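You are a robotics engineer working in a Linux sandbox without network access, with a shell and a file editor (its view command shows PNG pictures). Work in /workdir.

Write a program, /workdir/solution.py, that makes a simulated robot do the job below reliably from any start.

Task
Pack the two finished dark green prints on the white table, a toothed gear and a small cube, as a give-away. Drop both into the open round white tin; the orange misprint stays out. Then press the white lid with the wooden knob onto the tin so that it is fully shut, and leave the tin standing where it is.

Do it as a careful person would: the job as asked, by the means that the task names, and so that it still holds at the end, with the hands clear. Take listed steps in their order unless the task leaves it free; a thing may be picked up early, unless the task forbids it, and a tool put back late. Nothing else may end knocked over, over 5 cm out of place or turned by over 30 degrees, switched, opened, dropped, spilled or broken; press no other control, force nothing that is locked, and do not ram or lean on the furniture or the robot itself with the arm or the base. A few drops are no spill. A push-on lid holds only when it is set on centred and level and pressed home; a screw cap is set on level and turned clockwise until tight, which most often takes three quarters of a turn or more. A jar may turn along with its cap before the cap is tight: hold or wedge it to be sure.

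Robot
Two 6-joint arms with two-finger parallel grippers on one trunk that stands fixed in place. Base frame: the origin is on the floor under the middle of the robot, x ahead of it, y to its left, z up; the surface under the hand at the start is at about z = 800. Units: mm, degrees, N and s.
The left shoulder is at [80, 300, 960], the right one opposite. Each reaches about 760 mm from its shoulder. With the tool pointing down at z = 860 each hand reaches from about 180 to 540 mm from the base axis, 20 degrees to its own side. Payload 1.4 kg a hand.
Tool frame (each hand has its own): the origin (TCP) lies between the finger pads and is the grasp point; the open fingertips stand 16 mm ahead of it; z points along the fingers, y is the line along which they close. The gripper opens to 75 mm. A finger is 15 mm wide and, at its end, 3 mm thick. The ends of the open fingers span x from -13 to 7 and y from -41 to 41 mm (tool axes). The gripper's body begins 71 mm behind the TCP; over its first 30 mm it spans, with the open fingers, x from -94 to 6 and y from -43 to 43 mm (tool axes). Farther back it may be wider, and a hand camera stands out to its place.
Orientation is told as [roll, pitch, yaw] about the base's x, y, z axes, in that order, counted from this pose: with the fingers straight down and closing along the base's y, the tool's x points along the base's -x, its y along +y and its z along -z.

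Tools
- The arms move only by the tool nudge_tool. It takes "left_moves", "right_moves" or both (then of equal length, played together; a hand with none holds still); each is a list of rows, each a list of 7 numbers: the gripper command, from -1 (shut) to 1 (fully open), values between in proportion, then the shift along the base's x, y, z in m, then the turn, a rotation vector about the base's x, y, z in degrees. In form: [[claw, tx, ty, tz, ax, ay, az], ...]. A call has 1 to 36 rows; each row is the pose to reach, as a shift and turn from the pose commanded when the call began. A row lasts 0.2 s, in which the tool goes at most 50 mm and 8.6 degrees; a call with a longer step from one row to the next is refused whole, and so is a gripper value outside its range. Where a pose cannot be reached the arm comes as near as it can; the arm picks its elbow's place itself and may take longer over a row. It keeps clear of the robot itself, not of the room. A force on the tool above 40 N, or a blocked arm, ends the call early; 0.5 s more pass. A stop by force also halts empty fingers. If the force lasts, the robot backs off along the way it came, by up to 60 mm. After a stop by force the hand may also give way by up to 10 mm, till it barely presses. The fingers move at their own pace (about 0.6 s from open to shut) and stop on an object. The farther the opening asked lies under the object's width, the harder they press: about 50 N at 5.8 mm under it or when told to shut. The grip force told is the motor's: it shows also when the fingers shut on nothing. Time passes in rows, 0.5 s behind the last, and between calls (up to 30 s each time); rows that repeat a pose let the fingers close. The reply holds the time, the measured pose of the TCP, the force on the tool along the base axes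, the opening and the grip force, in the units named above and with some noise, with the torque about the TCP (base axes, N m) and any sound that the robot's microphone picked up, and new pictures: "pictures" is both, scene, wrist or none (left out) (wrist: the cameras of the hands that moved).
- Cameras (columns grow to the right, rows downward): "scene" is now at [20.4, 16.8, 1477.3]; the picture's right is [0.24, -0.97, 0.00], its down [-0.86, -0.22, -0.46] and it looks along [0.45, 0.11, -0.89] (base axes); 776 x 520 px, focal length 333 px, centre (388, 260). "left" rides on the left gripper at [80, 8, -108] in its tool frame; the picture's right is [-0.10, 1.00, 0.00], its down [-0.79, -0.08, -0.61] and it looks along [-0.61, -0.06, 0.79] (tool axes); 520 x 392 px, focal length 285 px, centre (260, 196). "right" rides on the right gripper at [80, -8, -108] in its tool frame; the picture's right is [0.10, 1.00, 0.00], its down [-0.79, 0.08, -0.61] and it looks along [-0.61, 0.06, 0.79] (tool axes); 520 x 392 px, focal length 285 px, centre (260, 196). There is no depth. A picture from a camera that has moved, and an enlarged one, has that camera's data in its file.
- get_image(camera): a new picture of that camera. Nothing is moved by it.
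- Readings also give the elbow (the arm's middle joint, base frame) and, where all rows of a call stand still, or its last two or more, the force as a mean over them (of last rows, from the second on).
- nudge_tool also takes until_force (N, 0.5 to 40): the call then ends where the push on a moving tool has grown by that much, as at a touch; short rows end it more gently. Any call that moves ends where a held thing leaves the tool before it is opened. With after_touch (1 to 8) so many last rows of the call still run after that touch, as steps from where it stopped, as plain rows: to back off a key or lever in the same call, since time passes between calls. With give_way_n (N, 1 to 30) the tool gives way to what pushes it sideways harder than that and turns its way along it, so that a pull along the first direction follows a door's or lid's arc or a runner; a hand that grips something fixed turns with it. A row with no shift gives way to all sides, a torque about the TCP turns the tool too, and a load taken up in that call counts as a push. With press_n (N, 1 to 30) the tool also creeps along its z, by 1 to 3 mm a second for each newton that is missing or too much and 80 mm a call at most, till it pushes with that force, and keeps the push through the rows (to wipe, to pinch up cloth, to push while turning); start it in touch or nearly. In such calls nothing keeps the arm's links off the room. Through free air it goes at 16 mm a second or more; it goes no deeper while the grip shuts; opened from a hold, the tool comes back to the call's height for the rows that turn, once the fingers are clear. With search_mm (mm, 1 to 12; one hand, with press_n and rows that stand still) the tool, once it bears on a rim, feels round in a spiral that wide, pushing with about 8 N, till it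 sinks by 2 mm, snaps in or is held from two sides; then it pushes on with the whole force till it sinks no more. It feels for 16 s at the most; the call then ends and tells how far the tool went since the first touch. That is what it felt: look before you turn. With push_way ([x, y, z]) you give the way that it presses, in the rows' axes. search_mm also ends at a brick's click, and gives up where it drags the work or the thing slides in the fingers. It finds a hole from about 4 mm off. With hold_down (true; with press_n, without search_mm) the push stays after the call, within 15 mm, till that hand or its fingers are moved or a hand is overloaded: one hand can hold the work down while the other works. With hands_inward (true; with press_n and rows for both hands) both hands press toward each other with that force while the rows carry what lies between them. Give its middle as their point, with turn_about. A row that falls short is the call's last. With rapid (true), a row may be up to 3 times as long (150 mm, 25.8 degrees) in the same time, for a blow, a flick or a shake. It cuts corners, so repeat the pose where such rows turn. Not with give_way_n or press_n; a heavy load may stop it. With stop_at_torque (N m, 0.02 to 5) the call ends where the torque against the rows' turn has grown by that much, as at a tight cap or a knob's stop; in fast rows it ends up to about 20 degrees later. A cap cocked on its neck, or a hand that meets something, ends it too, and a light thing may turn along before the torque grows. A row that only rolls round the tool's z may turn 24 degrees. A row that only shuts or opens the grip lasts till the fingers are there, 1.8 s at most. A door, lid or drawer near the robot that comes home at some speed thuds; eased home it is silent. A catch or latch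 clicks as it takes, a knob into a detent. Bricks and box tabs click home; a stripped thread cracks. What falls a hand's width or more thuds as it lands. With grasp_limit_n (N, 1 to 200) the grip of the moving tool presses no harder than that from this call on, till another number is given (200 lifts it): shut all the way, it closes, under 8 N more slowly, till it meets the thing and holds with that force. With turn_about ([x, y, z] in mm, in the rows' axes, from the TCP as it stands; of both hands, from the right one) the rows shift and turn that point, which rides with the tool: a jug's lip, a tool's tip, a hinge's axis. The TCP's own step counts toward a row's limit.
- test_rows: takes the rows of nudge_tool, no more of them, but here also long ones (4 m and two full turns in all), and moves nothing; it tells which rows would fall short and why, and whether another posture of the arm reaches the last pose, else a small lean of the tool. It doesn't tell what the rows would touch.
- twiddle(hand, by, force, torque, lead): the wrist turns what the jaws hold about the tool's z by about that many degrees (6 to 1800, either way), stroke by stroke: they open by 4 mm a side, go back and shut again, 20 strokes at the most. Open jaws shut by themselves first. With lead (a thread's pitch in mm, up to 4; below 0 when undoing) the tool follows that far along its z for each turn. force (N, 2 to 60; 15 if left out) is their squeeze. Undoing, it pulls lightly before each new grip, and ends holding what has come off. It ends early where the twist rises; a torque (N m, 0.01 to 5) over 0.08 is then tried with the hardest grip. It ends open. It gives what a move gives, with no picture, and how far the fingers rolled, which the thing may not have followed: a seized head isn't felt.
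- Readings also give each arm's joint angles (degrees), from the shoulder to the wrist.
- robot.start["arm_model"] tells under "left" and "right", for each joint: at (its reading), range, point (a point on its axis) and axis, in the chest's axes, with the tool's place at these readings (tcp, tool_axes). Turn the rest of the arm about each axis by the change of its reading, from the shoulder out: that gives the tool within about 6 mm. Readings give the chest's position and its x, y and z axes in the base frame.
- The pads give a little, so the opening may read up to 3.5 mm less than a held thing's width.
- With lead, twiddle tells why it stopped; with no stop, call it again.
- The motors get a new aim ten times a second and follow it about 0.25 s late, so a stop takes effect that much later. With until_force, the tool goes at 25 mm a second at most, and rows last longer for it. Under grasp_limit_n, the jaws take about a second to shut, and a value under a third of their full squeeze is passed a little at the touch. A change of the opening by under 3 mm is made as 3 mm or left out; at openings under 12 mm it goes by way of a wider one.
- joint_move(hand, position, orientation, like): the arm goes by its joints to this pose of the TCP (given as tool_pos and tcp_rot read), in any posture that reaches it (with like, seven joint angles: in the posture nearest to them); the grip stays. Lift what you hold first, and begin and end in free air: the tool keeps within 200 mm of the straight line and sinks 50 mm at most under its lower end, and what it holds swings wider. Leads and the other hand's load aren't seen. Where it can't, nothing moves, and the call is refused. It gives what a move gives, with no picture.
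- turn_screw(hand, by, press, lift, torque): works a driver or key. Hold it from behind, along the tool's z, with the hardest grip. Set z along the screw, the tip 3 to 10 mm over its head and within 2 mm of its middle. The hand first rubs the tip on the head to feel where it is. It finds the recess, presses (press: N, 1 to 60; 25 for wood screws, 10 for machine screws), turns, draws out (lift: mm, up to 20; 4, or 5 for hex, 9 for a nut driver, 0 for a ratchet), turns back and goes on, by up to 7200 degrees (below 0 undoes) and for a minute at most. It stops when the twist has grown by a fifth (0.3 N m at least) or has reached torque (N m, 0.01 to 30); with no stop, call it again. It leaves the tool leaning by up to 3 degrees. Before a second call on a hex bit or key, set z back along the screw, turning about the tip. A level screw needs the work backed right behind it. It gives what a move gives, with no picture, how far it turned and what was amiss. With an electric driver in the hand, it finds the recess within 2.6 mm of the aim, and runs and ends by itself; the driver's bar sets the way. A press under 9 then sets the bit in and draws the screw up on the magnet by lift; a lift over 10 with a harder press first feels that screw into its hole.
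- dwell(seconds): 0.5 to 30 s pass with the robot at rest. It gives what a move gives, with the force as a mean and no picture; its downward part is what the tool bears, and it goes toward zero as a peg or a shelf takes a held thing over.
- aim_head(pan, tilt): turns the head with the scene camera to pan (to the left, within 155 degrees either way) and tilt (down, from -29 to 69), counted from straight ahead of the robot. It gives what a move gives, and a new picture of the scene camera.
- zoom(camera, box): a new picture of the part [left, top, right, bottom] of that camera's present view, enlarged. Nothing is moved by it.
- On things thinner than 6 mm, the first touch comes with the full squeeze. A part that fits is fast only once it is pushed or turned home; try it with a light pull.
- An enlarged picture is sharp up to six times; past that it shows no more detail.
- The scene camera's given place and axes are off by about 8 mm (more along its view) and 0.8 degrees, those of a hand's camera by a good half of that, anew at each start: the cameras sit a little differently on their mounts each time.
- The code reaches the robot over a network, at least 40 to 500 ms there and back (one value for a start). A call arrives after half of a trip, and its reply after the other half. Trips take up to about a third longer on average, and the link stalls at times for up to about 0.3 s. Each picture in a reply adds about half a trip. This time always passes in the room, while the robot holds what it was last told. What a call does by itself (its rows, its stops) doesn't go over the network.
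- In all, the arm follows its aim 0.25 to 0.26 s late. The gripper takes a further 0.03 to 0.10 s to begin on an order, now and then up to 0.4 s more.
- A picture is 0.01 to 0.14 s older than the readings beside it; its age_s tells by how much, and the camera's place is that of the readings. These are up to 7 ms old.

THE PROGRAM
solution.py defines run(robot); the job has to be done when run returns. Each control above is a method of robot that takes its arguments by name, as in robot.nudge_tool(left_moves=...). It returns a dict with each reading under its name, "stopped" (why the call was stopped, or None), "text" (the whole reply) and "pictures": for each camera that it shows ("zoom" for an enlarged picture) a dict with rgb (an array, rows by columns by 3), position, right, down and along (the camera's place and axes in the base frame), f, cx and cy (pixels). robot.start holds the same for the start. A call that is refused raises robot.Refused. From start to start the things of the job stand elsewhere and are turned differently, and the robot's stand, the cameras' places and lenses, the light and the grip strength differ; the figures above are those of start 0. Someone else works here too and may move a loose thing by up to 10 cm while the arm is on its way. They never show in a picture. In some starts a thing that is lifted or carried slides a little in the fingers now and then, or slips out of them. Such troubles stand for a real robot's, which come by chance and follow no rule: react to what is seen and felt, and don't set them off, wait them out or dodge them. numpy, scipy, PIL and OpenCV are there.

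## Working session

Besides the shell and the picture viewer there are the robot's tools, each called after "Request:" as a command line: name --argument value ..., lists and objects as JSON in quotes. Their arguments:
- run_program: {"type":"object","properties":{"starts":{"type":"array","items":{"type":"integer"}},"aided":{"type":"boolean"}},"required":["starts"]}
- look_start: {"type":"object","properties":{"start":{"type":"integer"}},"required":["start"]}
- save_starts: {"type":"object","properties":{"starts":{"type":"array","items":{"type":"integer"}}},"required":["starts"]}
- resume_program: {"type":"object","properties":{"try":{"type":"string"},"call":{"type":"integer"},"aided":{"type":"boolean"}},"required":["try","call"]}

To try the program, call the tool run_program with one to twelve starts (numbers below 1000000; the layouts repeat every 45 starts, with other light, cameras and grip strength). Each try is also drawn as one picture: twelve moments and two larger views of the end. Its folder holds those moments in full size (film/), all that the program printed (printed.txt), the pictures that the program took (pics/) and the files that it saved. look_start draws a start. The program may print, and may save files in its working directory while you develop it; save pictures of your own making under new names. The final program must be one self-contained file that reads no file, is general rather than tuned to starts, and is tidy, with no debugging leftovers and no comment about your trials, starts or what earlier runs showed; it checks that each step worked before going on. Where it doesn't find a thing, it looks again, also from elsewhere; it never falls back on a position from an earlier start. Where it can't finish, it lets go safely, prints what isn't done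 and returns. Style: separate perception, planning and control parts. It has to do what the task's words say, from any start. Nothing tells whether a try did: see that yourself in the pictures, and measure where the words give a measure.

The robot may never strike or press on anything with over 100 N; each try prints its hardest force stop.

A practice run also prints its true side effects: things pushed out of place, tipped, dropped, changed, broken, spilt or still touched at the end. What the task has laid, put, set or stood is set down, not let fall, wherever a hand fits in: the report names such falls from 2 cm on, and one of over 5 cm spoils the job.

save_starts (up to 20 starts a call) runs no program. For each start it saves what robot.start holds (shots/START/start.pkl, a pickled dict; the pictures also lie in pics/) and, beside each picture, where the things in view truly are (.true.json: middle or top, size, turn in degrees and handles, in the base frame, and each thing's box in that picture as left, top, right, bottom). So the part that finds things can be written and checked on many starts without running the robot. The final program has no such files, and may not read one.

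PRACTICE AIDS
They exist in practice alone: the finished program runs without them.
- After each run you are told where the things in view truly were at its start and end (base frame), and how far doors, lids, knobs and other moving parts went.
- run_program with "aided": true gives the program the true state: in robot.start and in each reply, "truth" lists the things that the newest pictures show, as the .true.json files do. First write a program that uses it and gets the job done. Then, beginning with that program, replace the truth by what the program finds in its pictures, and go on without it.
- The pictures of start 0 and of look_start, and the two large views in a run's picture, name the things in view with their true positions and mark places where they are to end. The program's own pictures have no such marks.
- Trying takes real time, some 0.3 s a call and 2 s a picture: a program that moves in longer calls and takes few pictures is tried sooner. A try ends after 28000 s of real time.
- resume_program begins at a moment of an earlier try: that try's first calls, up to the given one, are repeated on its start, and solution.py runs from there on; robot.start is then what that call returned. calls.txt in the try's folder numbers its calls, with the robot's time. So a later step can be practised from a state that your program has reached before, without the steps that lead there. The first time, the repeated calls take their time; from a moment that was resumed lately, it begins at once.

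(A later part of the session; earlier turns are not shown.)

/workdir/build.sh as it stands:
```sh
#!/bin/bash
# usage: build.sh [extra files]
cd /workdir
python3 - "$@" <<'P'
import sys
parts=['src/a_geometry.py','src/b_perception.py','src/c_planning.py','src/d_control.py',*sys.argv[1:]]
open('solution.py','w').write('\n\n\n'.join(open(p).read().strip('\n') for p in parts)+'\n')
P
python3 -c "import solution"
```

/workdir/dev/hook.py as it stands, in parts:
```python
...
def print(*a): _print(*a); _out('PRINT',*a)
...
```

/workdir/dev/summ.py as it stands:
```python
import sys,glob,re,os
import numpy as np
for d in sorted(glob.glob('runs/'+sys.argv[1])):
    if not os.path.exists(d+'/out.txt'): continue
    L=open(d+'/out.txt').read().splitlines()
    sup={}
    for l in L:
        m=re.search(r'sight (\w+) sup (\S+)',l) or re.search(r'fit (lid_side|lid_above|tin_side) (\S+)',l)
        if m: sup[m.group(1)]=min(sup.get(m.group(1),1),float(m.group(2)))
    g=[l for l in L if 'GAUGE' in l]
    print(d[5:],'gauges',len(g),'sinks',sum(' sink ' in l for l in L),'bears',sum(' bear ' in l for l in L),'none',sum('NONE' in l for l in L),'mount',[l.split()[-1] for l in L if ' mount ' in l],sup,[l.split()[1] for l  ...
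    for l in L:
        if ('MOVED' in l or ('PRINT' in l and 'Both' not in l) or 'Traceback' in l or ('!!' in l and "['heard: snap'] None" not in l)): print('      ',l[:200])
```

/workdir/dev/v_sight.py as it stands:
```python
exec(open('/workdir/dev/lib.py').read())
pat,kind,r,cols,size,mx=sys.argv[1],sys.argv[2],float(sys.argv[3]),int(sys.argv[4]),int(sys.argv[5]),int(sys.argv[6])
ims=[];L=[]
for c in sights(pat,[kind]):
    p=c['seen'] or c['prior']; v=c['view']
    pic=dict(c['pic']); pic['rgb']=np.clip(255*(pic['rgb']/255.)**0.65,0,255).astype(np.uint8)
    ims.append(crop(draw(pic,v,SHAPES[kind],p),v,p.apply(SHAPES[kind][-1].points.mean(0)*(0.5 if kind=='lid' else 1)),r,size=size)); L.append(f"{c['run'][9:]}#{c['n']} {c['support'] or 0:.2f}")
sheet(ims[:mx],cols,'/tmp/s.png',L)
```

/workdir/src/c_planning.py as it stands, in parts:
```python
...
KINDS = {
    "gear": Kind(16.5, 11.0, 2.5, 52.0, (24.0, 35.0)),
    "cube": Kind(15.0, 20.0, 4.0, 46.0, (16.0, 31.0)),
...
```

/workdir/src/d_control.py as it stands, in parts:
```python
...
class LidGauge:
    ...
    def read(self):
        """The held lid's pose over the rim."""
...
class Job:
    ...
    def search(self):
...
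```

```bash
cd /workdir; python3 dev/summ.py '019*'; grep "GAUGE\|sink\|shut\|PLAN" runs/019_start3015/out.txt | cut -c1-200
```

```text
019_start3013 gauges 4 sinks 2 bears 4 none 0 mount ['0.69', '0.69', '0.69'] {'gear': 0.67, 'tin': 0.79, 'cube': 0.91, 'lid': 0.56, 'lid_above': 0.69, 'lid_side': 0.61, 'tin_side': 0.78} ['True']
         MOVED printed gear [636.0, 167.0, 825.0] [637.0, 167.0, 809.0] tilt 0
         MOVED test block [627.0, 169.0, 831.0] [627.0, 171.0, 825.0] tilt 0
019_start3014 gauges 8 sinks 2 bears 4 none 0 mount ['0.58', '0.58', '0.66'] {'gear': 0.75, 'tin': 0.74, 'cube': 0.95, 'lid': 0.68, 'lid_above': 0.63, 'lid_side': 0.67, 'tin_side': 0.76} ['True']
         MOVED printed gear [447.0, -12.0, 819.0] [447.0, -12.0, 809.0] tilt 0
         MOVED test block [445.0, -9.0, 833.0] [443.0, -3.0, 825.0] tilt 0
019_start3015 gauges 11 sinks 3 bears 6 none 0 mount ['0.67', '0.67', '0.65'] {'gear': 0.73, 'tin': 0.75, 'cube': 0.92, 'lid': 0.66, 'lid_above': 0.61, 'lid_side': 0.63, 'tin_side': 0.74} ['True']
         MOVED printed gear [480.0, -15.0, 818.0] [480.0, -15.0, 809.0] tilt 0
         MOVED test block [477.0, -13.0, 832.0] [470.0, -12.0, 825.0] tilt 0
019_start3016 gauges 5 sinks 2 bears 2 none 0 mount ['0.71', '0.71', '0.67'] {'gear': 0.78, 'tin': 0.76, 'cube': 0.87, 'lid': 0.66, 'lid_above': 0.6, 'lid_side': 0.71, 'tin_side': 0.78} ['True']
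         MOVED printed gear [466.0, 41.0, 817.0] [467.0, 41.0, 809.0] tilt 0
         MOVED test block [463.0, 46.0, 830.0] [458.0, 49.0, 825.0] tilt 0
019_start3017 gauges 4 sinks 2 bears 3 none 0 mount ['0.65', '0.65', '0.61'] {'gear': 0.75, 'tin': 0.76, 'cube': 0.88, 'lid': 0.53, 'lid_above': 0.55, 'lid_side': 0.72, 'tin_side': 0.79} ['True']
         MOVED test block [473.0, 39.0, 835.0] [457.0, 46.0, 815.0] tilt 90
019_start3018 gauges 5 sinks 2 bears 3 none 0 mount ['0.61', '0.61', '0.61'] {'gear': 0.77, 'tin': 0.82, 'cube': 0.84, 'lid': 0.62, 'lid_above': 0.72, 'lid_side': 0.68, 'tin_side': 0.77} ['True']
         MOVED printed gear [627.0, -114.0, 820.0] [627.0, -115.0, 809.0] tilt 0
         MOVED test block [621.0, -118.0, 834.0] [591.0, -128.0, 814.0] tilt 0
019_start3019 gauges 6 sinks 2 bears 5 none 0 mount ['0.66', '0.65', '0.65'] {'gear': 0.75, 'tin': 0.8, 'cube': 0.91, 'lid': 0.78, 'lid_above': 0.55, 'lid_side': 0.72, 'tin_side': 0.79} ['True']
         MOVED printed gear [495.0, -81.0, 824.0] [498.0, -83.0, 809.0] tilt 0
         MOVED test block [477.0, -70.0, 835.0] [464.0, -84.0, 815.0] tilt 90
019_start3020 gauges 4 sinks 2 bears 4 none 0 mount ['0.63', '0.63', '0.66'] {'gear': 0.75, 'tin': 0.77, 'cube': 0.91, 'lid': 0.76, 'lid_above': 0.61, 'lid_side': 0.69, 'tin_side': 0.77} ['True']
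         MOVED printed gear [436.0, 4.0, 819.0] [436.0, 4.0, 809.0] tilt 0
019_start3021 gauges 4 sinks 2 bears 3 none 0 mount ['0.65', '0.65', '0.71'] {'gear': 0.78, 'tin': 0.75, 'cube': 0.84, 'lid': 0.72, 'lid_above': 0.6, 'lid_side': 0.69, 'tin_side': 0.78} ['True']
         MOVED printed gear [429.0, -93.0, 817.0] [430.0, -94.0, 809.0] tilt 0
         MOVED test block [427.0, -90.0, 830.0] [423.0, -87.0, 825.0] tilt 0
019_start3022 gauges 3 sinks 2 bears 2 none 0 mount ['0.64', '0.64', '0.62'] {'gear': 0.71, 'tin': 0.72, 'cube': 0.94, 'lid': 0.67, 'lid_above': 0.62, 'lid_side': 0.69, 'tin_side': 0.74} ['True']
         MOVED printed gear [454.0, 58.0, 815.0] [456.0, 60.0, 809.0] tilt 0
         MOVED test block [454.0, 61.0, 833.0] [457.0, 59.0, 825.0] tilt 0
019_start3023 gauges 3 sinks 2 bears 2 none 0 mount ['0.63', '0.63', '0.58'] {'gear': 0.74, 'tin': 0.82, 'cube': 0.94, 'lid': 0.58, 'lid_above': 0.67, 'lid_side': 0.73, 'tin_side': 0.73} ['True']
         MOVED printed gear [562.0, -34.0, 822.0] [562.0, -35.0, 809.0] tilt 0
         MOVED test block [550.0, -28.0, 834.0] [531.0, -5.0, 815.0] tilt 90
019_start3024 gauges 6 sinks 2 bears 3 none 0 mount ['0.62', '0.62', '0.64'] {'gear': 0.76, 'tin': 0.75, 'cube': 0.89, 'lid': 0.62, 'lid_above': 0.58, 'lid_side': 0.72, 'tin_side': 0.77} ['True']
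         MOVED printed gear [463.0, -27.0, 821.0] [463.0, -27.0, 809.0] tilt 0
         MOVED test block [456.0, -24.0, 834.0] [458.0, -27.0, 825.0] tilt 0
PLAN gear ('left', 6, 20) true [382. 347. 800.]
#18 shut gear 31.3 true [382. 347. 800.]
PLAN cube ('left', -52, 35) true [599.  91. 800.]
#45 shut cube 21.2 true [600.  91. 800.]
PLAN lid ('right', 19, 25) true [ 440. -160.  800.]
#69 shut lid 19.4 true [ 439. -158.  800.]
#75 GAUGE [-5.23 -0.51 44.97] t[-0.7 -1.8] true [-6. -1. 43.] tilt 1
#80 GAUGE [-0.68  2.23 14.15] t[ 0.4 -0.2] true [-1.  2. 14.] tilt 1
#84 GAUGE [-0.38 -1.5   2.58] t[0.9 0.5] true [-2.  0.  4.] tilt 0
#88 GAUGE [-0.89 -0.02  3.84] t[0.1 0.1] true [-2.  2.  5.] tilt 1
#92 GAUGE [-0.04  0.43  6.23] t[-0.   0.2] true [-1.  2.  8.] tilt 1
  #93 sink 13.2 moved [ 0.9  0.2 -8.7  0.  -0.2 -0.1] true [-1.  2. -1.] tilt 1 tin [477. -11. 800.]
#96 GAUGE [ 2.17  2.32 20.26] t[-1.3 -1.1] true [ 1.  3. 20.] tilt 1
#101 GAUGE [1.91 1.42 6.08] t[1.3 0.2] true [1. 1. 7.] tilt 1
#105 GAUGE [ 1.47 -0.74  5.88] t[-0.2  0.1] true [0. 0. 7.] tilt 1
#109 GAUGE [1.06 1.46 7.94] t[ 0.3 -0.3] true [0. 2. 9.] tilt 1
#113 GAUGE [1.51 0.31 4.14] t[-0.1  0.2] true [0. 2. 6.] tilt 1
#117 GAUGE [0.77 0.13 6.79] t[ 0.1 -0. ] true [0. 1. 8.] tilt 1
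  #118 sink 13.8 moved [ -0.1  -0.1 -12.2   0.1  -0.1   0. ] true [ 0.  0. -5.] tilt 1 tin [477. -11. 800.]
  #119 sink 7.0 moved [ 0.1  0.1 -6.4  0.1 -0.1  0. ] true [  0.   1. -10.] tilt 1 tin [477. -11. 800.]
PRINT Both prints are packed and the tin is shut.
```

Request:
run_program --starts '[3025,3026,3027,3028,3029,3030,3031,3032,3033,3034,3035,3036]' --aided true

```text
start 3025: the program ran to its end; ended at 153 s after 87 calls; force stops 0; side effects: none; picture: runs/020_start3025/film.png
truly, at the start (base frame, mm): printed gear middle [422.0, 191.0, 805.0], turned -61.0 degrees; gift tin middle [372.0, 52.0, 830.0], turned 87.0 degrees; test block middle [453.0, 123.0, 810.0], turned -98.0 degrees; misprinted test block middle [372.0, 262.0, 807.0], turned 90.0 degrees; lid middle [490.0, -160.0, 822.0], turned 90.0 degrees
truly, at the end (base frame, mm): printed gear middle [376.0, 46.0, 809.0], turned -83.0 degrees; gift tin middle [372.0, 51.0, 830.0], turned 87.0 degrees; test block middle [374.0, 47.0, 825.0], turned -130.0 degrees; misprinted test block middle [372.0, 262.0, 807.0], turned 90.0 degrees; lid middle [372.0, 51.0, 868.0], turned 118.0 degrees
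Both prints are packed and the tin is shut.

start 3026: the program ran to its end; ended at 176 s after 89 calls; force stops 0; side effects: none; picture: runs/020_start3026/film.png
truly, at the start (base frame, mm): printed gear middle [308.0, 224.0, 805.0], turned -124.0 degrees; gift tin middle [387.0, 59.0, 830.0], turned -143.0 degrees; test block middle [680.0, 236.0, 810.0], turned -128.0 degrees; misprinted test block middle [499.0, 304.0, 807.0], turned 90.0 degrees; lid middle [440.0, -160.0, 822.0], turned 90.0 degrees
truly, at the end (base frame, mm): printed gear middle [392.0, 52.0, 809.0], turned -146.0 degrees; gift tin middle [387.0, 58.0, 830.0], turned -143.0 degrees; test block middle [388.0, 56.0, 825.0], turned -128.0 degrees; misprinted test block middle [499.0, 304.0, 807.0], turned 90.0 degrees; lid middle [387.0, 58.0, 868.0], turned 117.0 degrees
Both prints are packed and the tin is shut.

start 3027: the program ran to its end; ended at 165 s after 100 calls; force stops 0; side effects: none; picture: runs/020_start3027/film.png
truly, at the start (base frame, mm): printed gear middle [493.0, 228.0, 805.0], turned 121.0 degrees; gift tin middle [438.0, 44.0, 830.0], turned 92.0 degrees; test block middle [595.0, 85.0, 810.0], turned -146.0 degrees; lid middle [540.0, -160.0, 822.0], turned 90.0 degrees; misprinted test block middle [599.0, 340.0, 807.0], turned 90.0 degrees
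truly, at the end (base frame, mm): printed gear middle [441.0, 35.0, 809.0], turned 105.0 degrees; gift tin middle [437.0, 42.0, 830.0], turned 93.0 degrees; misprinted test block middle [599.0, 340.0, 807.0], turned 90.0 degrees; lid middle [437.0, 42.0, 868.0], turned 116.0 degrees
Both prints are packed and the tin is shut.

start 3028: the program ran to its end; ended at 180 s after 107 calls; force stops 0; side effects: none; picture: runs/020_start3028/film.png
truly, at the start (base frame, mm): printed gear middle [642.0, 140.0, 805.0], turned 150.0 degrees; gift tin middle [442.0, 49.0, 830.0], turned -63.0 degrees; test block middle [719.0, 63.0, 810.0], turned -7.0 degrees; misprinted test block middle [567.0, 212.0, 807.0], turned 90.0 degrees; lid middle [590.0, -210.0, 822.0], turned 90.0 degrees
truly, at the end (base frame, mm): gift tin middle [442.0, 46.0, 830.0], turned -64.0 degrees; misprinted test block middle [567.0, 212.0, 807.0], turned 90.0 degrees; lid middle [442.0, 46.0, 868.0], turned 122.0 degrees
Trying again: the gear is not in the fingers.
Both prints are packed and the tin is shut.

start 3029: the program ran to its end; ended at 168 s after 96 calls; force stops 0; side effects: none; picture: runs/020_start3029/film.png
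truly, at the start (base frame, mm): printed gear middle [494.0, 85.0, 805.0], turned -47.0 degrees; gift tin middle [627.0, -58.0, 830.0], turned -102.0 degrees; test block middle [601.0, 165.0, 810.0], turned 29.0 degrees; lid middle [490.0, -160.0, 822.0], turned 90.0 degrees; misprinted test block middle [595.0, 262.0, 807.0], turned 90.0 degrees
truly, at the end (base frame, mm): printed gear middle [648.0, -48.0, 809.0], turned -65.0 degrees; gift tin middle [630.0, -60.0, 830.0], turned -101.0 degrees; misprinted test block middle [595.0, 262.0, 807.0], turned 90.0 degrees
Both prints are packed and the tin is shut.

start 3030: the program ran to its end; ended at 155 s after 97 calls; force stops 0; side effects: none; picture: runs/020_start3030/film.png
truly, at the start (base frame, mm): printed gear middle [396.0, 197.0, 805.0], turned -71.0 degrees; gift tin middle [483.0, 97.0, 830.0], turned -121.0 degrees; test block middle [509.0, 246.0, 810.0], turned 84.0 degrees; misprinted test block middle [499.0, 326.0, 807.0], turned 90.0 degrees; lid middle [440.0, -160.0, 822.0], turned 90.0 degrees
truly, at the end (base frame, mm): printed gear middle [488.0, 84.0, 809.0], turned -81.0 degrees; gift tin middle [484.0, 93.0, 830.0], turned -122.0 degrees; test block middle [484.0, 91.0, 825.0], turned 56.0 degrees; misprinted test block middle [499.0, 326.0, 807.0], turned 90.0 degrees; lid middle [484.0, 93.0, 868.0], turned 114.0 degrees
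Both prints are packed and the tin is shut.

start 3031: the program ran to its end; ended at 195 s after 98 calls; force stops 0; side effects: none; picture: runs/020_start3031/film.png
truly, at the start (base frame, mm): printed gear middle [415.0, 241.0, 805.0], turned -148.0 degrees; gift tin middle [543.0, -39.0, 830.0], turned 8.0 degrees; test block middle [635.0, 32.0, 810.0], turned -128.0 degrees; misprinted test block middle [514.0, 262.0, 807.0], turned 90.0 degrees; lid middle [490.0, -160.0, 822.0], turned 90.0 degrees
truly, at the end (base frame, mm): printed gear middle [558.0, -55.0, 809.0], turned -177.0 degrees; gift tin middle [543.0, -39.0, 830.0], turned 8.0 degrees; misprinted test block middle [514.0, 262.0, 807.0], turned 90.0 degrees
Both prints are packed and the tin is shut.

start 3032: the program ran to its end; ended at 160 s after 89 calls; force stops 0; side effects: none; picture: runs/020_start3032/film.png
truly, at the start (base frame, mm): printed gear middle [572.0, 264.0, 805.0], turned -84.0 degrees; gift tin middle [402.0, 96.0, 830.0], turned 96.0 degrees; test block middle [484.0, 195.0, 810.0], turned 48.0 degrees; misprinted test block middle [499.0, 345.0, 807.0], turned 90.0 degrees; lid middle [440.0, -160.0, 822.0], turned 90.0 degrees
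truly, at the end (base frame, mm): printed gear middle [406.0, 92.0, 809.0], turned -111.0 degrees; gift tin middle [402.0, 95.0, 830.0], turned 96.0 degrees; test block middle [403.0, 93.0, 825.0], turned 59.0 degrees; misprinted test block middle [499.0, 345.0, 807.0], turned 90.0 degrees; lid middle [402.0, 95.0, 868.0], turned 118.0 degrees
Both prints are packed and the tin is shut.

start 3033: the program ran to its end; ended at 177 s after 93 calls; force stops 0; side effects: none; picture: runs/020_start3033/film.png
truly, at the start (base frame, mm): printed gear middle [393.0, 243.0, 805.0], turned 142.0 degrees; gift tin middle [388.0, -19.0, 830.0], turned 97.0 degrees; test block middle [303.0, 92.0, 810.0], turned -129.0 degrees; misprinted test block middle [321.0, 262.0, 807.0], turned 90.0 degrees; lid middle [440.0, -160.0, 822.0], turned 90.0 degrees
truly, at the end (base frame, mm): printed gear middle [389.0, -26.0, 809.0], turned 104.0 degrees; gift tin middle [387.0, -20.0, 830.0], turned 98.0 degrees; misprinted test block middle [321.0, 262.0, 807.0], turned 90.0 degrees; lid middle [387.0, -20.0, 868.0], turned 109.0 degrees
Both prints are packed and the tin is shut.

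start 3034: the program ran to its end; ended at 164 s after 92 calls; force stops 0; side effects: none; picture: runs/020_start3034/film.png
truly, at the start (base frame, mm): printed gear middle [571.0, 208.0, 805.0], turned 16.0 degrees; gift tin middle [404.0, -8.0, 830.0], turned -99.0 degrees; test block middle [571.0, 74.0, 810.0], turned -167.0 degrees; misprinted test block middle [499.0, 324.0, 807.0], turned 90.0 degrees; lid middle [440.0, -160.0, 822.0], turned 90.0 degrees
truly, at the end (base frame, mm): printed gear middle [410.0, -16.0, 809.0], turned -18.0 degrees; gift tin middle [404.0, -9.0, 830.0], turned -99.0 degrees; test block middle [388.0, 7.0, 815.0], turned -165.0 degrees; misprinted test block middle [499.0, 324.0, 807.0], turned 90.0 degrees; lid middle [404.0, -9.0, 868.0], turned 108.0 degrees
Both prints are packed and the tin is shut.

start 3035: the program ran to its end; ended at 186 s after 83 calls; force stops 0; side effects: none; picture: runs/020_start3035/film.png
truly, at the start (base frame, mm): printed gear middle [522.0, 209.0, 805.0], turned -33.0 degrees; gift tin middle [473.0, -17.0, 830.0], turned 140.0 degrees; test block middle [472.0, 158.0, 810.0], turned 82.0 degrees; misprinted test block middle [466.0, 262.0, 807.0], turned 90.0 degrees; lid middle [540.0, -160.0, 822.0], turned 90.0 degrees
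truly, at the end (base frame, mm): printed gear middle [479.0, -24.0, 809.0], turned -62.0 degrees; gift tin middle [473.0, -17.0, 830.0], turned 140.0 degrees; test block middle [475.0, -23.0, 825.0], turned 58.0 degrees; misprinted test block middle [466.0, 262.0, 807.0], turned 90.0 degrees; lid middle [473.0, -17.0, 868.0], turned 107.0 degrees
Both prints are packed and the tin is shut.

start 3036: the program ran to its end; ended at 179 s after 99 calls; force stops 0; side effects: none; picture: runs/020_start3036/film.png
truly, at the start (base frame, mm): printed gear middle [639.0, 277.0, 805.0], turned -70.0 degrees; gift tin middle [364.0, 76.0, 830.0], turned -50.0 degrees; test block middle [643.0, 165.0, 810.0], turned 25.0 degrees; misprinted test block middle [549.0, 325.0, 807.0], turned 90.0 degrees; lid middle [490.0, -160.0, 822.0], turned 90.0 degrees
truly, at the end (base frame, mm): printed gear middle [367.0, 72.0, 809.0], turned -108.0 degrees; gift tin middle [364.0, 75.0, 830.0], turned -50.0 degrees; misprinted test block middle [549.0, 325.0, 807.0], turned 90.0 degrees; lid middle [364.0, 75.0, 868.0], turned 122.0 degrees
Both prints are packed and the tin is shut.
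```

```bash
cd /workdir; python3 dev/summ.py '020*' | grep -v "MOVED.*, 8[012][0-9].0\] tilt"; sed -n 1,50p runs/020_start3028/out.txt | cut -c1-220
```

```text
020_start3025 gauges 3 sinks 2 bears 4 none 0 mount ['0.68', '0.68', '0.69'] {'gear': 0.76, 'tin': 0.77, 'cube': 0.95, 'lid': 0.55, 'lid_above': 0.54, 'lid_side': 0.68, 'tin_side': 0.8} ['True']
020_start3026 gauges 3 sinks 2 bears 4 none 0 mount ['0.65', '0.65', '0.65'] {'gear': 0.75, 'tin': 0.77, 'cube': 0.94, 'lid': 0.72, 'lid_above': 0.63, 'lid_side': 0.73, 'tin_side': 0.77} ['True']
020_start3027 gauges 5 sinks 2 bears 5 none 0 mount ['0.61', '0.61', '0.68'] {'gear': 0.76, 'tin': 0.79, 'cube': 0.9, 'lid': 0.79, 'lid_above': 0.6, 'lid_side': 0.7, 'tin_side': 0.81} ['True']
020_start3028 gauges 3 sinks 2 bears 5 none 0 mount ['0.62', '0.62', '0.62', '0.68'] {'gear': 0.76, 'tin': 0.77, 'cube': 0.85, 'lid': 0.76, 'lid_above': 0.6, 'lid_side': 0.66, 'tin_side': 0.8} ['True']
       PRINT Trying again: the gear is not in the fingers.
020_start3029 gauges 3 sinks 2 bears 2 none 0 mount ['0.67', '0.7', '0.67'] {'gear': 0.8, 'tin': 0.78, 'cube': 0.93, 'lid': 0.6, 'lid_above': 0.76, 'lid_side': 0.74, 'tin_side': 0.76} ['True']
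020_start3030 gauges 4 sinks 2 bears 2 none 0 mount ['0.67', '0.67', '0.64'] {'gear': 0.76, 'tin': 0.81, 'cube': 0.89, 'lid': 0.64, 'lid_above': 0.68, 'lid_side': 0.73, 'tin_side': 0.75} ['True']
020_start3031 gauges 4 sinks 2 bears 2 none 0 mount ['0.67', '0.67', '0.62'] {'gear': 0.7, 'tin': 0.77, 'cube': 0.87, 'lid': 0.61, 'lid_above': 0.69, 'lid_side': 0.66, 'tin_side': 0.74} ['True']
020_start3032 gauges 3 sinks 2 bears 6 none 0 mount ['0.66', '0.66', '0.64'] {'gear': 0.71, 'tin': 0.72, 'cube': 0.89, 'lid': 0.64, 'lid_above': 0.57, 'lid_side': 0.7, 'tin_side': 0.76} ['True']
020_start3033 gauges 4 sinks 2 bears 2 none 0 mount ['0.67', '0.67', '0.64'] {'gear': 0.78, 'tin': 0.77, 'cube': 0.91, 'lid': 0.66, 'lid_above': 0.63, 'lid_side': 0.73, 'tin_side': 0.8} ['True']
020_start3034 gauges 4 sinks 2 bears 3 none 0 mount ['0.63', '0.63', '0.65'] {'gear': 0.75, 'tin': 0.72, 'cube': 0.89, 'lid': 0.67, 'lid_above': 0.47, 'lid_side': 0.7, 'tin_side': 0.81} ['True']
020_start3035 gauges 2 sinks 2 bears 3 none 0 mount ['0.67', '0.67', '0.67'] {'gear': 0.75, 'tin': 0.79, 'cube': 0.94, 'lid': 0.54, 'lid_above': 0.58, 'lid_side': 0.69, 'tin_side': 0.76} ['True']
020_start3036 gauges 5 sinks 2 bears 2 none 0 mount ['0.65', '0.65', '0.65'] {'gear': 0.79, 'tin': 0.8, 'cube': 0.88, 'lid': 0.66, 'lid_above': 0.62, 'lid_side': 0.73, 'tin_side': 0.78} ['True']
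  #1 rise left d 35 at [396.4 297.4 920.5] miss [ 1.   0.3  0.5 -0.  -0.6  0.1] F [0.2, 0.1, -2.5] w 75.0
  #2 park left d 147 at [320.2 418.7 949.7] miss [-0.2  1.3  0.3 -0.4  0.4  0.1] F [2.6, 0.7, 2.1] w 75.0
  #3 rise right d 35 at [ 397.3 -299.9  918.7] miss [ 0.4  0.4  0.6  0.  -0.5  0. ] F [-0.5, -0.4, -1.4] w 75.0
  #4 park right d 146 at [ 317.8 -420.2  951.6] miss [ 2.2  0.2 -1.6  0.2  0.3 -0.2] F [2.5, -0.6, 1.0] w 75.0
   lidlook [ 586.3 -219.1  838. ] (0.75, array([ 585.6, -218.7,  800. ]), 0)
   lidlook [541.9 200.7 838. ] None
#10 survey {'lid': (array([ 585.6, -218.7]), array([-4.4, -8.7])), 'tin': (array([439.3,  46.5]), array([-2.7, -2.5])), 'cube': (array([719.8,  57.6]), array([ 0.8, -5.4])), 'gear': (array([643. , 136.8]), array([ 1. , -
PLAN gear ('left', -16, 40) true [642. 140. 800.]
  #11 take left d 408 at [617.  146.3 900.3] miss [ 0.8 -2.4  1.  -0.1 -0.1 -0.1] F [-6.1, 2.5, -0.8] w 75.0
#12 mount left [-2.2 -4.   1.7 -0.2  0.1 -0.1] 0.62
#13 sight gear sup 0.76 vis 1.00 pos [643.5 137.2 804.3] step [ 0.5  0.4  4.3 -0.6 -1.5  1.9] tilt [-0.5 -1.5] err [ 1.5 -2.8  4.3]
     fit tin_beside 0.00 0.00 [0. 0. 0. 0. 0. 0.]
  #15 take left d 2 at [615.9 144.1 893.6] miss [ 1.5  0.5  7.5 -0.1 -1.2 -0.1] F [6.1, -1.6, -0.6] w 51.9
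  #16 settle left d 56 at [634.5 140.3 837.9] miss [-1.8 -0.   1.9  0.1  0.3  0.1] F [1.8, -0.2, 1.9] w 51.9
#17 sight gear sup 0.82 vis 1.00 pos [641.2 138.4 804. ] step [-2.3  1.2 -0.2  0.2  0.4 -1.3] tilt [-0.4 -1.1] err [-0.8 -1.6  4. ]
  #18 settle left d 15 at [634.4 140.1 824.6] miss [ 0.2  0.1 -1.4  0.1  0.1  0.1] F [-6.1, 2.5, 0.5] w 51.9
PRINT Trying again: the gear is not in the fingers.
  #20 rise left d 74 at [618.8 144.2 895.9] miss [-0.   0.1  2.7 -0.2 -0.5  0. ] F [-4.8, 2.3, -2.1] w 0.0
  #21 park left d 410 at [321.8 419.2 955.8] miss [-1.8  0.8 -5.8 -0.3  1.2  0.2] F [1.9, -0.4, 1.5] w 0.0
   lidlook [ 586.3 -219.   838. ] (0.76, array([ 585.6, -218.7,  800. ]), 0)
   lidlook [542.2 201.2 838. ] None
#26 survey {'lid': (array([ 585.6, -218.7]), array([-4.4, -8.7])), 'tin': (array([439.3,  46.5]), array([-2.7, -2.5])), 'cube': (array([719.7,  57.6]), array([ 0.7, -5.4])), 'gear': (array([664.6, 129.9]), array([ 1.6, -
PLAN gear ('left', 4, 44) true [663. 133. 800.]
  #27 take left d 431 at [637.7 126.1 904.5] miss [-3.6  1.5 -3.6  0.2  0.5 -0.1] F [-2.2, 0.9, 0.3] w 51.7
#27 mount left [-2.2 -4.   1.7 -0.2  0.1 -0.1] 0.62
#28 sight gear sup 0.79 vis 1.00 pos [664.7 129.8 804.5] step [ 0.2 -0.1  4.5 -0.4 -1.6  4.5] tilt [-0.3 -1.7] err [ 1.7 -3.2  4.5]
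     fit tin_beside 0.00 0.00 [0. 0. 0. 0. 0. 0.]
  #30 take left d 6 at [632.4 127.  893.9] miss [ 1.1  0.8  6.8 -0.4 -0.8  0.1] F [6.7, -3.0, -0.6] w 51.7
  #31 settle left d 58 at [651.9 127.6 841. ] miss [ 0.3  1.4 -1.3 -0.   0.2 -0.1] F [-9.8, 3.8, 0.7] w 51.7
#32 sight gear sup 0.83 vis 1.00 pos [663.4 133.1 804. ] step [-1.3  3.3 -0.6 -0.1  0.2 -0.3] tilt [-0.4 -1.4] err [0.4 0.1 4. ]
  #33 settle left d 19 at [659.2 131.6 828. ] miss [-3.2  1.1 -5.3  0.1  1.   0. ] F [-4.3, -0.5, 1.3] w 51.7
  #34 settle left d 6 at [655.2 133.8 820.5] miss [ 0.8 -1.1  2.2  0.  -0.2  0.1] F [-0.6, -0.8, 2.0] w 51.7
  #35 settle left d 3 at [654.3 132.3 819.9] miss [ 1.7  0.4  2.8 -0.  -0.5  0.1] F [-5.9, 1.7, 1.4] w 51.7
#36 shut gear 31.5 true [663. 135. 800.]
  #37 take left d 84 at [630.1 132.1 895.5] miss [ 2.2 -1.   5.2 -0.2 -0.5 -0. ] F [2.8, 0.0, -1.8] w 31.5
  #38 drop left d 209 at [438.4  49.8 907.1] miss [ 0.2 -0.4 -2.7  0.   0.2 -0.3] F [0.1, 0.2, 1.8] w 31.5
#39 sight tin sup 0.82 vis 0.77 pos [444.   43.7 799.8] step [ 5.9 -6.  -4.2 -0.5 -1.1 -1.8] tilt [-0.5 -1.1] err [ 2.  -5.3 -0.2]
  #40 drop left d 8 at [442.3  43.3 903.5] miss [ 0.7  1.   0.9 -0.  -0.2  0.4] F [-5.5, 4.3, -1.6] w 31.5
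#41 sight tin sup 0.78 vis 0.72 pos [442.8  43.7 800.6] step [-1.2 -0.1  0.8 -0.2  1.   2.3] tilt [-0.6 -0.2] err [ 0.8 -5.3  0.6]
  #42 settle left d 2 at [442.3  44.6 902.9] miss [ 0.3  0.1  1.5 -0.2 -0.2  0.1] F [-3.9, 3.3, -1.3] w 31.5
  #43 settle left d 69 at [442.4  45.  832.5] miss [ 0.5 -0.5  1.  -0.  -0.3  0.1] F [-1.2, 0.3, 2.1] w 31.5
  MOVED printed gear [445.0, 44.0, 817.0] [446.0, 42.0, 809.0] tilt 0
  #45 drop left d 72 at [441.7  44.1 901.1] miss [ 0.9  0.6  3.3 -0.1 -0.3  0.3] F [-2.8, 2.2, -3.1] w 40.5
  #46 rise left d 35 at [441.7  44.2 936.2] miss [-0.1 -0.  -0.1 -0.1 -0.1  0. ] F [1.0, 0.9, -2.0] w 40.5
  #47 park left d 395 at [319.6 418.6 952.8] miss [ 0.4  1.4 -2.8 -0.1  0.7  0.5] F [1.2, 0.2, 1.1] w 40.5
   lidlook [ 586.2 -219.1  838. ] (0.76, array([ 585.6, -218.7,  800. ]), 0)
   lidlook [542.6 200.6 838. ] None
#51 survey {'lid': (array([ 585.6, -218.7]), array([-4.4, -8.7])), 'tin': (array([439.2,  44. ]), array([-2.8, -3. ])), 'cube': (array([719.7,  57.6]), array([ 0.7, -5.4]))} 26
PLAN cube ('left', -20, 52) true [719.  63. 800.]
  #52 take left d 501 at [681.4  74.7 903.8] miss [-3.3 -1.8 -2.4  0.2  0.2 -0.1] F [-8.0, 4.3, -0.5] w 46.4
```

```bash
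cd /workdir; cat > dev/t_griph.py <<'E'
import glob,re,numpy as np
np.set_printoptions(suppress=True,precision=1,linewidth=170)
R={'gear':[],'cube':[],'lid':[]}
for f in sorted(glob.glob('runs/0[12][0-9]_*/out.txt')):
    if f<'runs/012': continue
    L=open(f).read().splitlines(); last=None; plan=None; n=0
    for l in L:
        if l.startswith('PLAN'): plan=l; n=0
        if ' settle ' in l: last=l; n+=1
        m=re.search(r'shut (\w+) (\S+)',l)
        if m and 'PRINT' not in l:
            miss=[float(x) for x in re.search(r'miss \[(.*?)\]',last).group(1).split()]
            lean=int(re.search(r', (\d+)\)',plan).group(1))
            R[m.group(1)].append((*miss[:3],float(m.group(2)),lean,n))
for k,v in R.items():
    v=np.array(v); print(k,len(v)); print(np.percentile(v,[0,5,25,50,75,95,100],axis=0))
E
python3 dev/t_griph.py; python3 dev/v_sight.py 020_start3028 gear 45 4 380 4
```

```text
gear 101
[[-1.7 -2.3 -2.  29.9 20.   2. ]
 [-1.2 -0.9 -1.2 30.  20.   2. ]
 [-0.4 -0.3 -0.4 30.2 20.   2. ]
 [ 0.2  0.   0.4 30.9 20.   2. ]
 [ 0.6  0.5  0.9 31.3 25.   3. ]
 [ 1.2  0.7  1.8 31.4 40.   5. ]
 [ 1.9  1.4  2.8 31.5 48.   7. ]]
cube 97
[[-1.6 -1.3 -2.3 20.8 10.   2. ]
 [-1.2 -1.  -1.5 21.  20.   2. ]
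 [-0.6 -0.4 -0.6 21.1 20.   2. ]
 [-0.2  0.1  0.  21.1 30.   3. ]
 [ 0.4  0.5  1.1 21.1 40.   4. ]
 [ 1.   1.2  2.2 21.2 48.   6. ]
 [ 1.7  1.7  3.2 21.3 52.   7. ]]
lid 100
[[-3.  -1.9 -1.6 19.2 20.   2. ]
 [-0.9 -1.1 -1.2 19.3 20.   2. ]
 [-0.2 -0.3 -0.3 19.4 20.   2. ]
 [ 0.3  0.   0.3 19.5 25.   2. ]
 [ 0.6  0.3  0.8 19.6 35.   3. ]
 [ 1.1  1.   1.6 19.8 40.2  4. ]
 [ 1.5  1.8  2.4 19.8 44.   7. ]]
```

View /tmp/s.png

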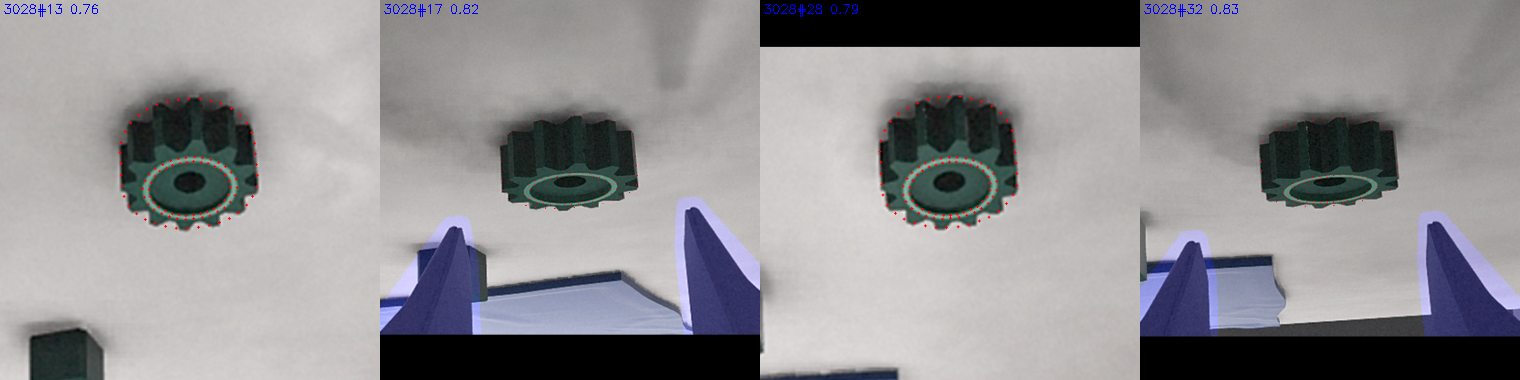

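```bash
cd /workdir; sed -i 's/"gear": Kind(16.5, 11.0, 2.5,/"gear": Kind(16.5, 11.0, 1.0,/' src/c_planning.py; grep -n '"gear": Kind' src/c_planning.py; ./build.sh dev/hook.py
```

```text
33:    "gear": Kind(16.5, 11.0, 1.0, 52.0, (24.0, 35.0)),
```

Request:
run_program --starts '[3037,3038,3039,3040,3041,3042,3043,3044,3045,3046,3047,3073]' --aided true

```text
start 3037: the program ran to its end; ended at 175 s after 105 calls; force stops 0; side effects: none; picture: runs/021_start3037/film.png
truly, at the start (base frame, mm): printed gear middle [495.0, 227.0, 805.0], turned -11.0 degrees; gift tin middle [356.0, -132.0, 830.0], turned 102.0 degrees; test block middle [503.0, 28.0, 810.0], turned 96.0 degrees; misprinted test block middle [427.0, 262.0, 807.0], turned 90.0 degrees; lid middle [490.0, -160.0, 822.0], turned 90.0 degrees
truly, at the end (base frame, mm): printed gear middle [362.0, -143.0, 809.0], turned -55.0 degrees; gift tin middle [355.0, -132.0, 830.0], turned 102.0 degrees; test block middle [359.0, -130.0, 825.0], turned 116.0 degrees; misprinted test block middle [427.0, 262.0, 807.0], turned 90.0 degrees; lid middle [355.0, -132.0, 868.0], turned 100.0 degrees
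Both prints are packed and the tin is shut.

start 3038: the program ran to its end; ended at 170 s after 92 calls; force stops 0; side effects: none; picture: runs/021_start3038/film.png
truly, at the start (base frame, mm): printed gear middle [323.0, 273.0, 805.0], turned 143.0 degrees; gift tin middle [538.0, 27.0, 830.0], turned -24.0 degrees; test block middle [352.0, 150.0, 810.0], turned -118.0 degrees; misprinted test block middle [450.0, 262.0, 807.0], turned 90.0 degrees; lid middle [440.0, -160.0, 822.0], turned 90.0 degrees
truly, at the end (base frame, mm): printed gear middle [555.0, 19.0, 809.0], turned 116.0 degrees; gift tin middle [538.0, 27.0, 830.0], turned -24.0 degrees; test block middle [543.0, 23.0, 825.0], turned -119.0 degrees; misprinted test block middle [450.0, 262.0, 807.0], turned 90.0 degrees
Both prints are packed and the tin is shut.

start 3039: the program ran to its end; ended at 165 s after 95 calls; force stops 0; side effects: none; picture: runs/021_start3039/film.png
truly, at the start (base frame, mm): printed gear middle [522.0, 180.0, 805.0], turned 136.0 degrees; gift tin middle [384.0, 139.0, 830.0], turned 110.0 degrees; test block middle [465.0, 233.0, 810.0], turned 78.0 degrees; lid middle [440.0, -210.0, 822.0], turned 90.0 degrees; misprinted test block middle [499.0, 351.0, 807.0], turned 90.0 degrees
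truly, at the end (base frame, mm): gift tin middle [385.0, 137.0, 830.0], turned 109.0 degrees; test block middle [387.0, 134.0, 825.0], turned 64.0 degrees; misprinted test block middle [499.0, 351.0, 807.0], turned 90.0 degrees; lid middle [385.0, 137.0, 868.0], turned 129.0 degrees
Both prints are packed and the tin is shut.

start 3040: the program ran to its end; ended at 194 s after 100 calls; force stops 0; side effects: none; picture: runs/021_start3040/film.png
truly, at the start (base frame, mm): printed gear middle [536.0, 168.0, 805.0], turned 90.0 degrees; gift tin middle [452.0, 30.0, 830.0], turned 149.0 degrees; test block middle [621.0, 174.0, 810.0], turned 150.0 degrees; misprinted test block middle [549.0, 304.0, 807.0], turned 90.0 degrees; lid middle [490.0, -160.0, 822.0], turned 90.0 degrees
truly, at the end (base frame, mm): gift tin middle [451.0, 29.0, 830.0], turned 150.0 degrees; misprinted test block middle [549.0, 304.0, 807.0], turned 90.0 degrees; lid middle [451.0, 29.0, 868.0], turned 109.0 degrees
Both prints are packed and the tin is shut.

start 3041: the program ran to its end; ended at 180 s after 106 calls; force stops 0; side effects: none; picture: runs/021_start3041/film.png
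truly, at the start (base frame, mm): printed gear middle [457.0, 112.0, 805.0], turned -170.0 degrees; gift tin middle [472.0, -61.0, 830.0], turned -16.0 degrees; test block middle [485.0, 35.0, 810.0], turned -122.0 degrees; misprinted test block middle [484.0, 212.0, 807.0], turned 90.0 degrees; lid middle [590.0, -210.0, 822.0], turned 90.0 degrees
truly, at the end (base frame, mm): printed gear middle [476.0, -60.0, 809.0], turned 177.0 degrees; gift tin middle [473.0, -61.0, 830.0], turned -16.0 degrees; misprinted test block middle [484.0, 212.0, 807.0], turned 90.0 degrees; lid middle [473.0, -61.0, 868.0], turned 110.0 degrees
Both prints are packed and the tin is shut.

start 3042: the program ran to its end; ended at 181 s after 100 calls; force stops 0; side effects: none; picture: runs/021_start3042/film.png
truly, at the start (base frame, mm): printed gear middle [568.0, 211.0, 805.0], turned -71.0 degrees; gift tin middle [430.0, 106.0, 830.0], turned 32.0 degrees; test block middle [639.0, 125.0, 810.0], turned 26.0 degrees; lid middle [440.0, -260.0, 822.0], turned 90.0 degrees; misprinted test block middle [499.0, 266.0, 807.0], turned 90.0 degrees
truly, at the end (base frame, mm): printed gear middle [436.0, 104.0, 809.0], turned -94.0 degrees; gift tin middle [431.0, 107.0, 830.0], turned 32.0 degrees; misprinted test block middle [499.0, 266.0, 807.0], turned 90.0 degrees; lid middle [431.0, 107.0, 868.0], turned 127.0 degrees
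Both prints are packed and the tin is shut.

start 3043: the program ran to its end; ended at 204 s after 97 calls; force stops 0; side effects: none; picture: runs/021_start3043/film.png
truly, at the start (base frame, mm): printed gear middle [406.0, 274.0, 805.0], turned 61.0 degrees; gift tin middle [528.0, 59.0, 830.0], turned -166.0 degrees; test block middle [595.0, 182.0, 810.0], turned -111.0 degrees; misprinted test block middle [499.0, 365.0, 807.0], turned 90.0 degrees; lid middle [440.0, -160.0, 822.0], turned 90.0 degrees
truly, at the end (base frame, mm): printed gear middle [530.0, 57.0, 809.0], turned 47.0 degrees; gift tin middle [527.0, 59.0, 830.0], turned -166.0 degrees; misprinted test block middle [499.0, 365.0, 807.0], turned 90.0 degrees; lid middle [527.0, 59.0, 868.0], turned 113.0 degrees
Both prints are packed and the tin is shut.

start 3044: the program ran to its end; ended at 151 s after 88 calls; force stops 0; side effects: none; picture: runs/021_start3044/film.png
truly, at the start (base frame, mm): printed gear middle [453.0, 39.0, 805.0], turned -97.0 degrees; gift tin middle [447.0, -152.0, 830.0], turned -124.0 degrees; test block middle [513.0, 55.0, 810.0], turned 153.0 degrees; misprinted test block middle [485.0, 212.0, 807.0], turned 90.0 degrees; lid middle [590.0, -210.0, 822.0], turned 90.0 degrees
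truly, at the end (base frame, mm): gift tin middle [447.0, -152.0, 830.0], turned -124.0 degrees; test block middle [426.0, -163.0, 819.0], turned 132.0 degrees; lid middle [447.0, -152.0, 868.0], turned 100.0 degrees; misprinted test block middle [485.0, 212.0, 807.0], turned 90.0 degrees
Both prints are packed and the tin is shut.

start 3045: the program ran to its end; ended at 188 s after 107 calls; force stops 0; side effects: none; picture: runs/021_start3045/film.png
truly, at the start (base frame, mm): printed gear middle [463.0, 291.0, 805.0], turned 118.0 degrees; gift tin middle [416.0, 153.0, 830.0], turned -21.0 degrees; test block middle [516.0, 214.0, 810.0], turned -55.0 degrees; lid middle [440.0, -160.0, 822.0], turned 90.0 degrees; misprinted test block middle [499.0, 372.0, 807.0], turned 90.0 degrees
truly, at the end (base frame, mm): printed gear middle [422.0, 151.0, 809.0], turned 91.0 degrees; gift tin middle [418.0, 153.0, 830.0], turned -21.0 degrees; test block middle [416.0, 150.0, 825.0], turned -25.0 degrees; misprinted test block middle [499.0, 372.0, 807.0], turned 90.0 degrees; lid middle [418.0, 153.0, 868.0], turned 115.0 degrees
Trying again: the lid's body is not where it was.
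Both prints are packed and the tin is shut.

start 3046: the program ran to its end; ended at 184 s after 97 calls; force stops 0; side effects: none; picture: runs/021_start3046/film.png
truly, at the start (base frame, mm): printed gear middle [431.0, 141.0, 805.0], turned 8.0 degrees; gift tin middle [364.0, -136.0, 830.0], turned 11.0 degrees; test block middle [610.0, 149.0, 810.0], turned 67.0 degrees; misprinted test block middle [435.0, 212.0, 807.0], turned 90.0 degrees; lid middle [490.0, -210.0, 822.0], turned 90.0 degrees
truly, at the end (base frame, mm): printed gear middle [363.0, -144.0, 809.0], turned -25.0 degrees; gift tin middle [361.0, -137.0, 830.0], turned 12.0 degrees; misprinted test block middle [435.0, 212.0, 807.0], turned 90.0 degrees; lid middle [361.0, -137.0, 868.0], turned 108.0 degrees
Both prints are packed and the tin is shut.

start 3047: the program ran to its end; ended at 154 s after 91 calls; force stops 0; side effects: none; picture: runs/021_start3047/film.png
truly, at the start (base frame, mm): printed gear middle [366.0, 27.0, 805.0], turned 95.0 degrees; gift tin middle [312.0, -116.0, 830.0], turned 15.0 degrees; test block middle [513.0, 35.0, 810.0], turned -30.0 degrees; misprinted test block middle [384.0, 262.0, 807.0], turned 90.0 degrees; lid middle [440.0, -160.0, 822.0], turned 90.0 degrees
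truly, at the end (base frame, mm): gift tin middle [311.0, -117.0, 830.0], turned 15.0 degrees; test block middle [293.0, -97.0, 815.0], turned 128.0 degrees; misprinted test block middle [384.0, 262.0, 807.0], turned 90.0 degrees; lid middle [311.0, -117.0, 868.0], turned 106.0 degrees
Both prints are packed and the tin is shut.

start 3073: the program ran to its end; ended at 196 s after 103 calls; force stops 0; side effects: none; picture: runs/021_start3073/film.png
truly, at the start (base frame, mm): printed gear middle [642.0, 140.0, 805.0], turned 150.0 degrees; gift tin middle [442.0, 49.0, 830.0], turned -63.0 degrees; test block middle [719.0, 63.0, 810.0], turned -7.0 degrees; misprinted test block middle [567.0, 212.0, 807.0], turned 90.0 degrees; lid middle [590.0, -210.0, 822.0], turned 90.0 degrees
truly, at the end (base frame, mm): gift tin middle [443.0, 49.0, 830.0], turned -63.0 degrees; misprinted test block middle [567.0, 212.0, 807.0], turned 90.0 degrees; lid middle [443.0, 49.0, 868.0], turned 120.0 degrees
Both prints are packed and the tin is shut.
```

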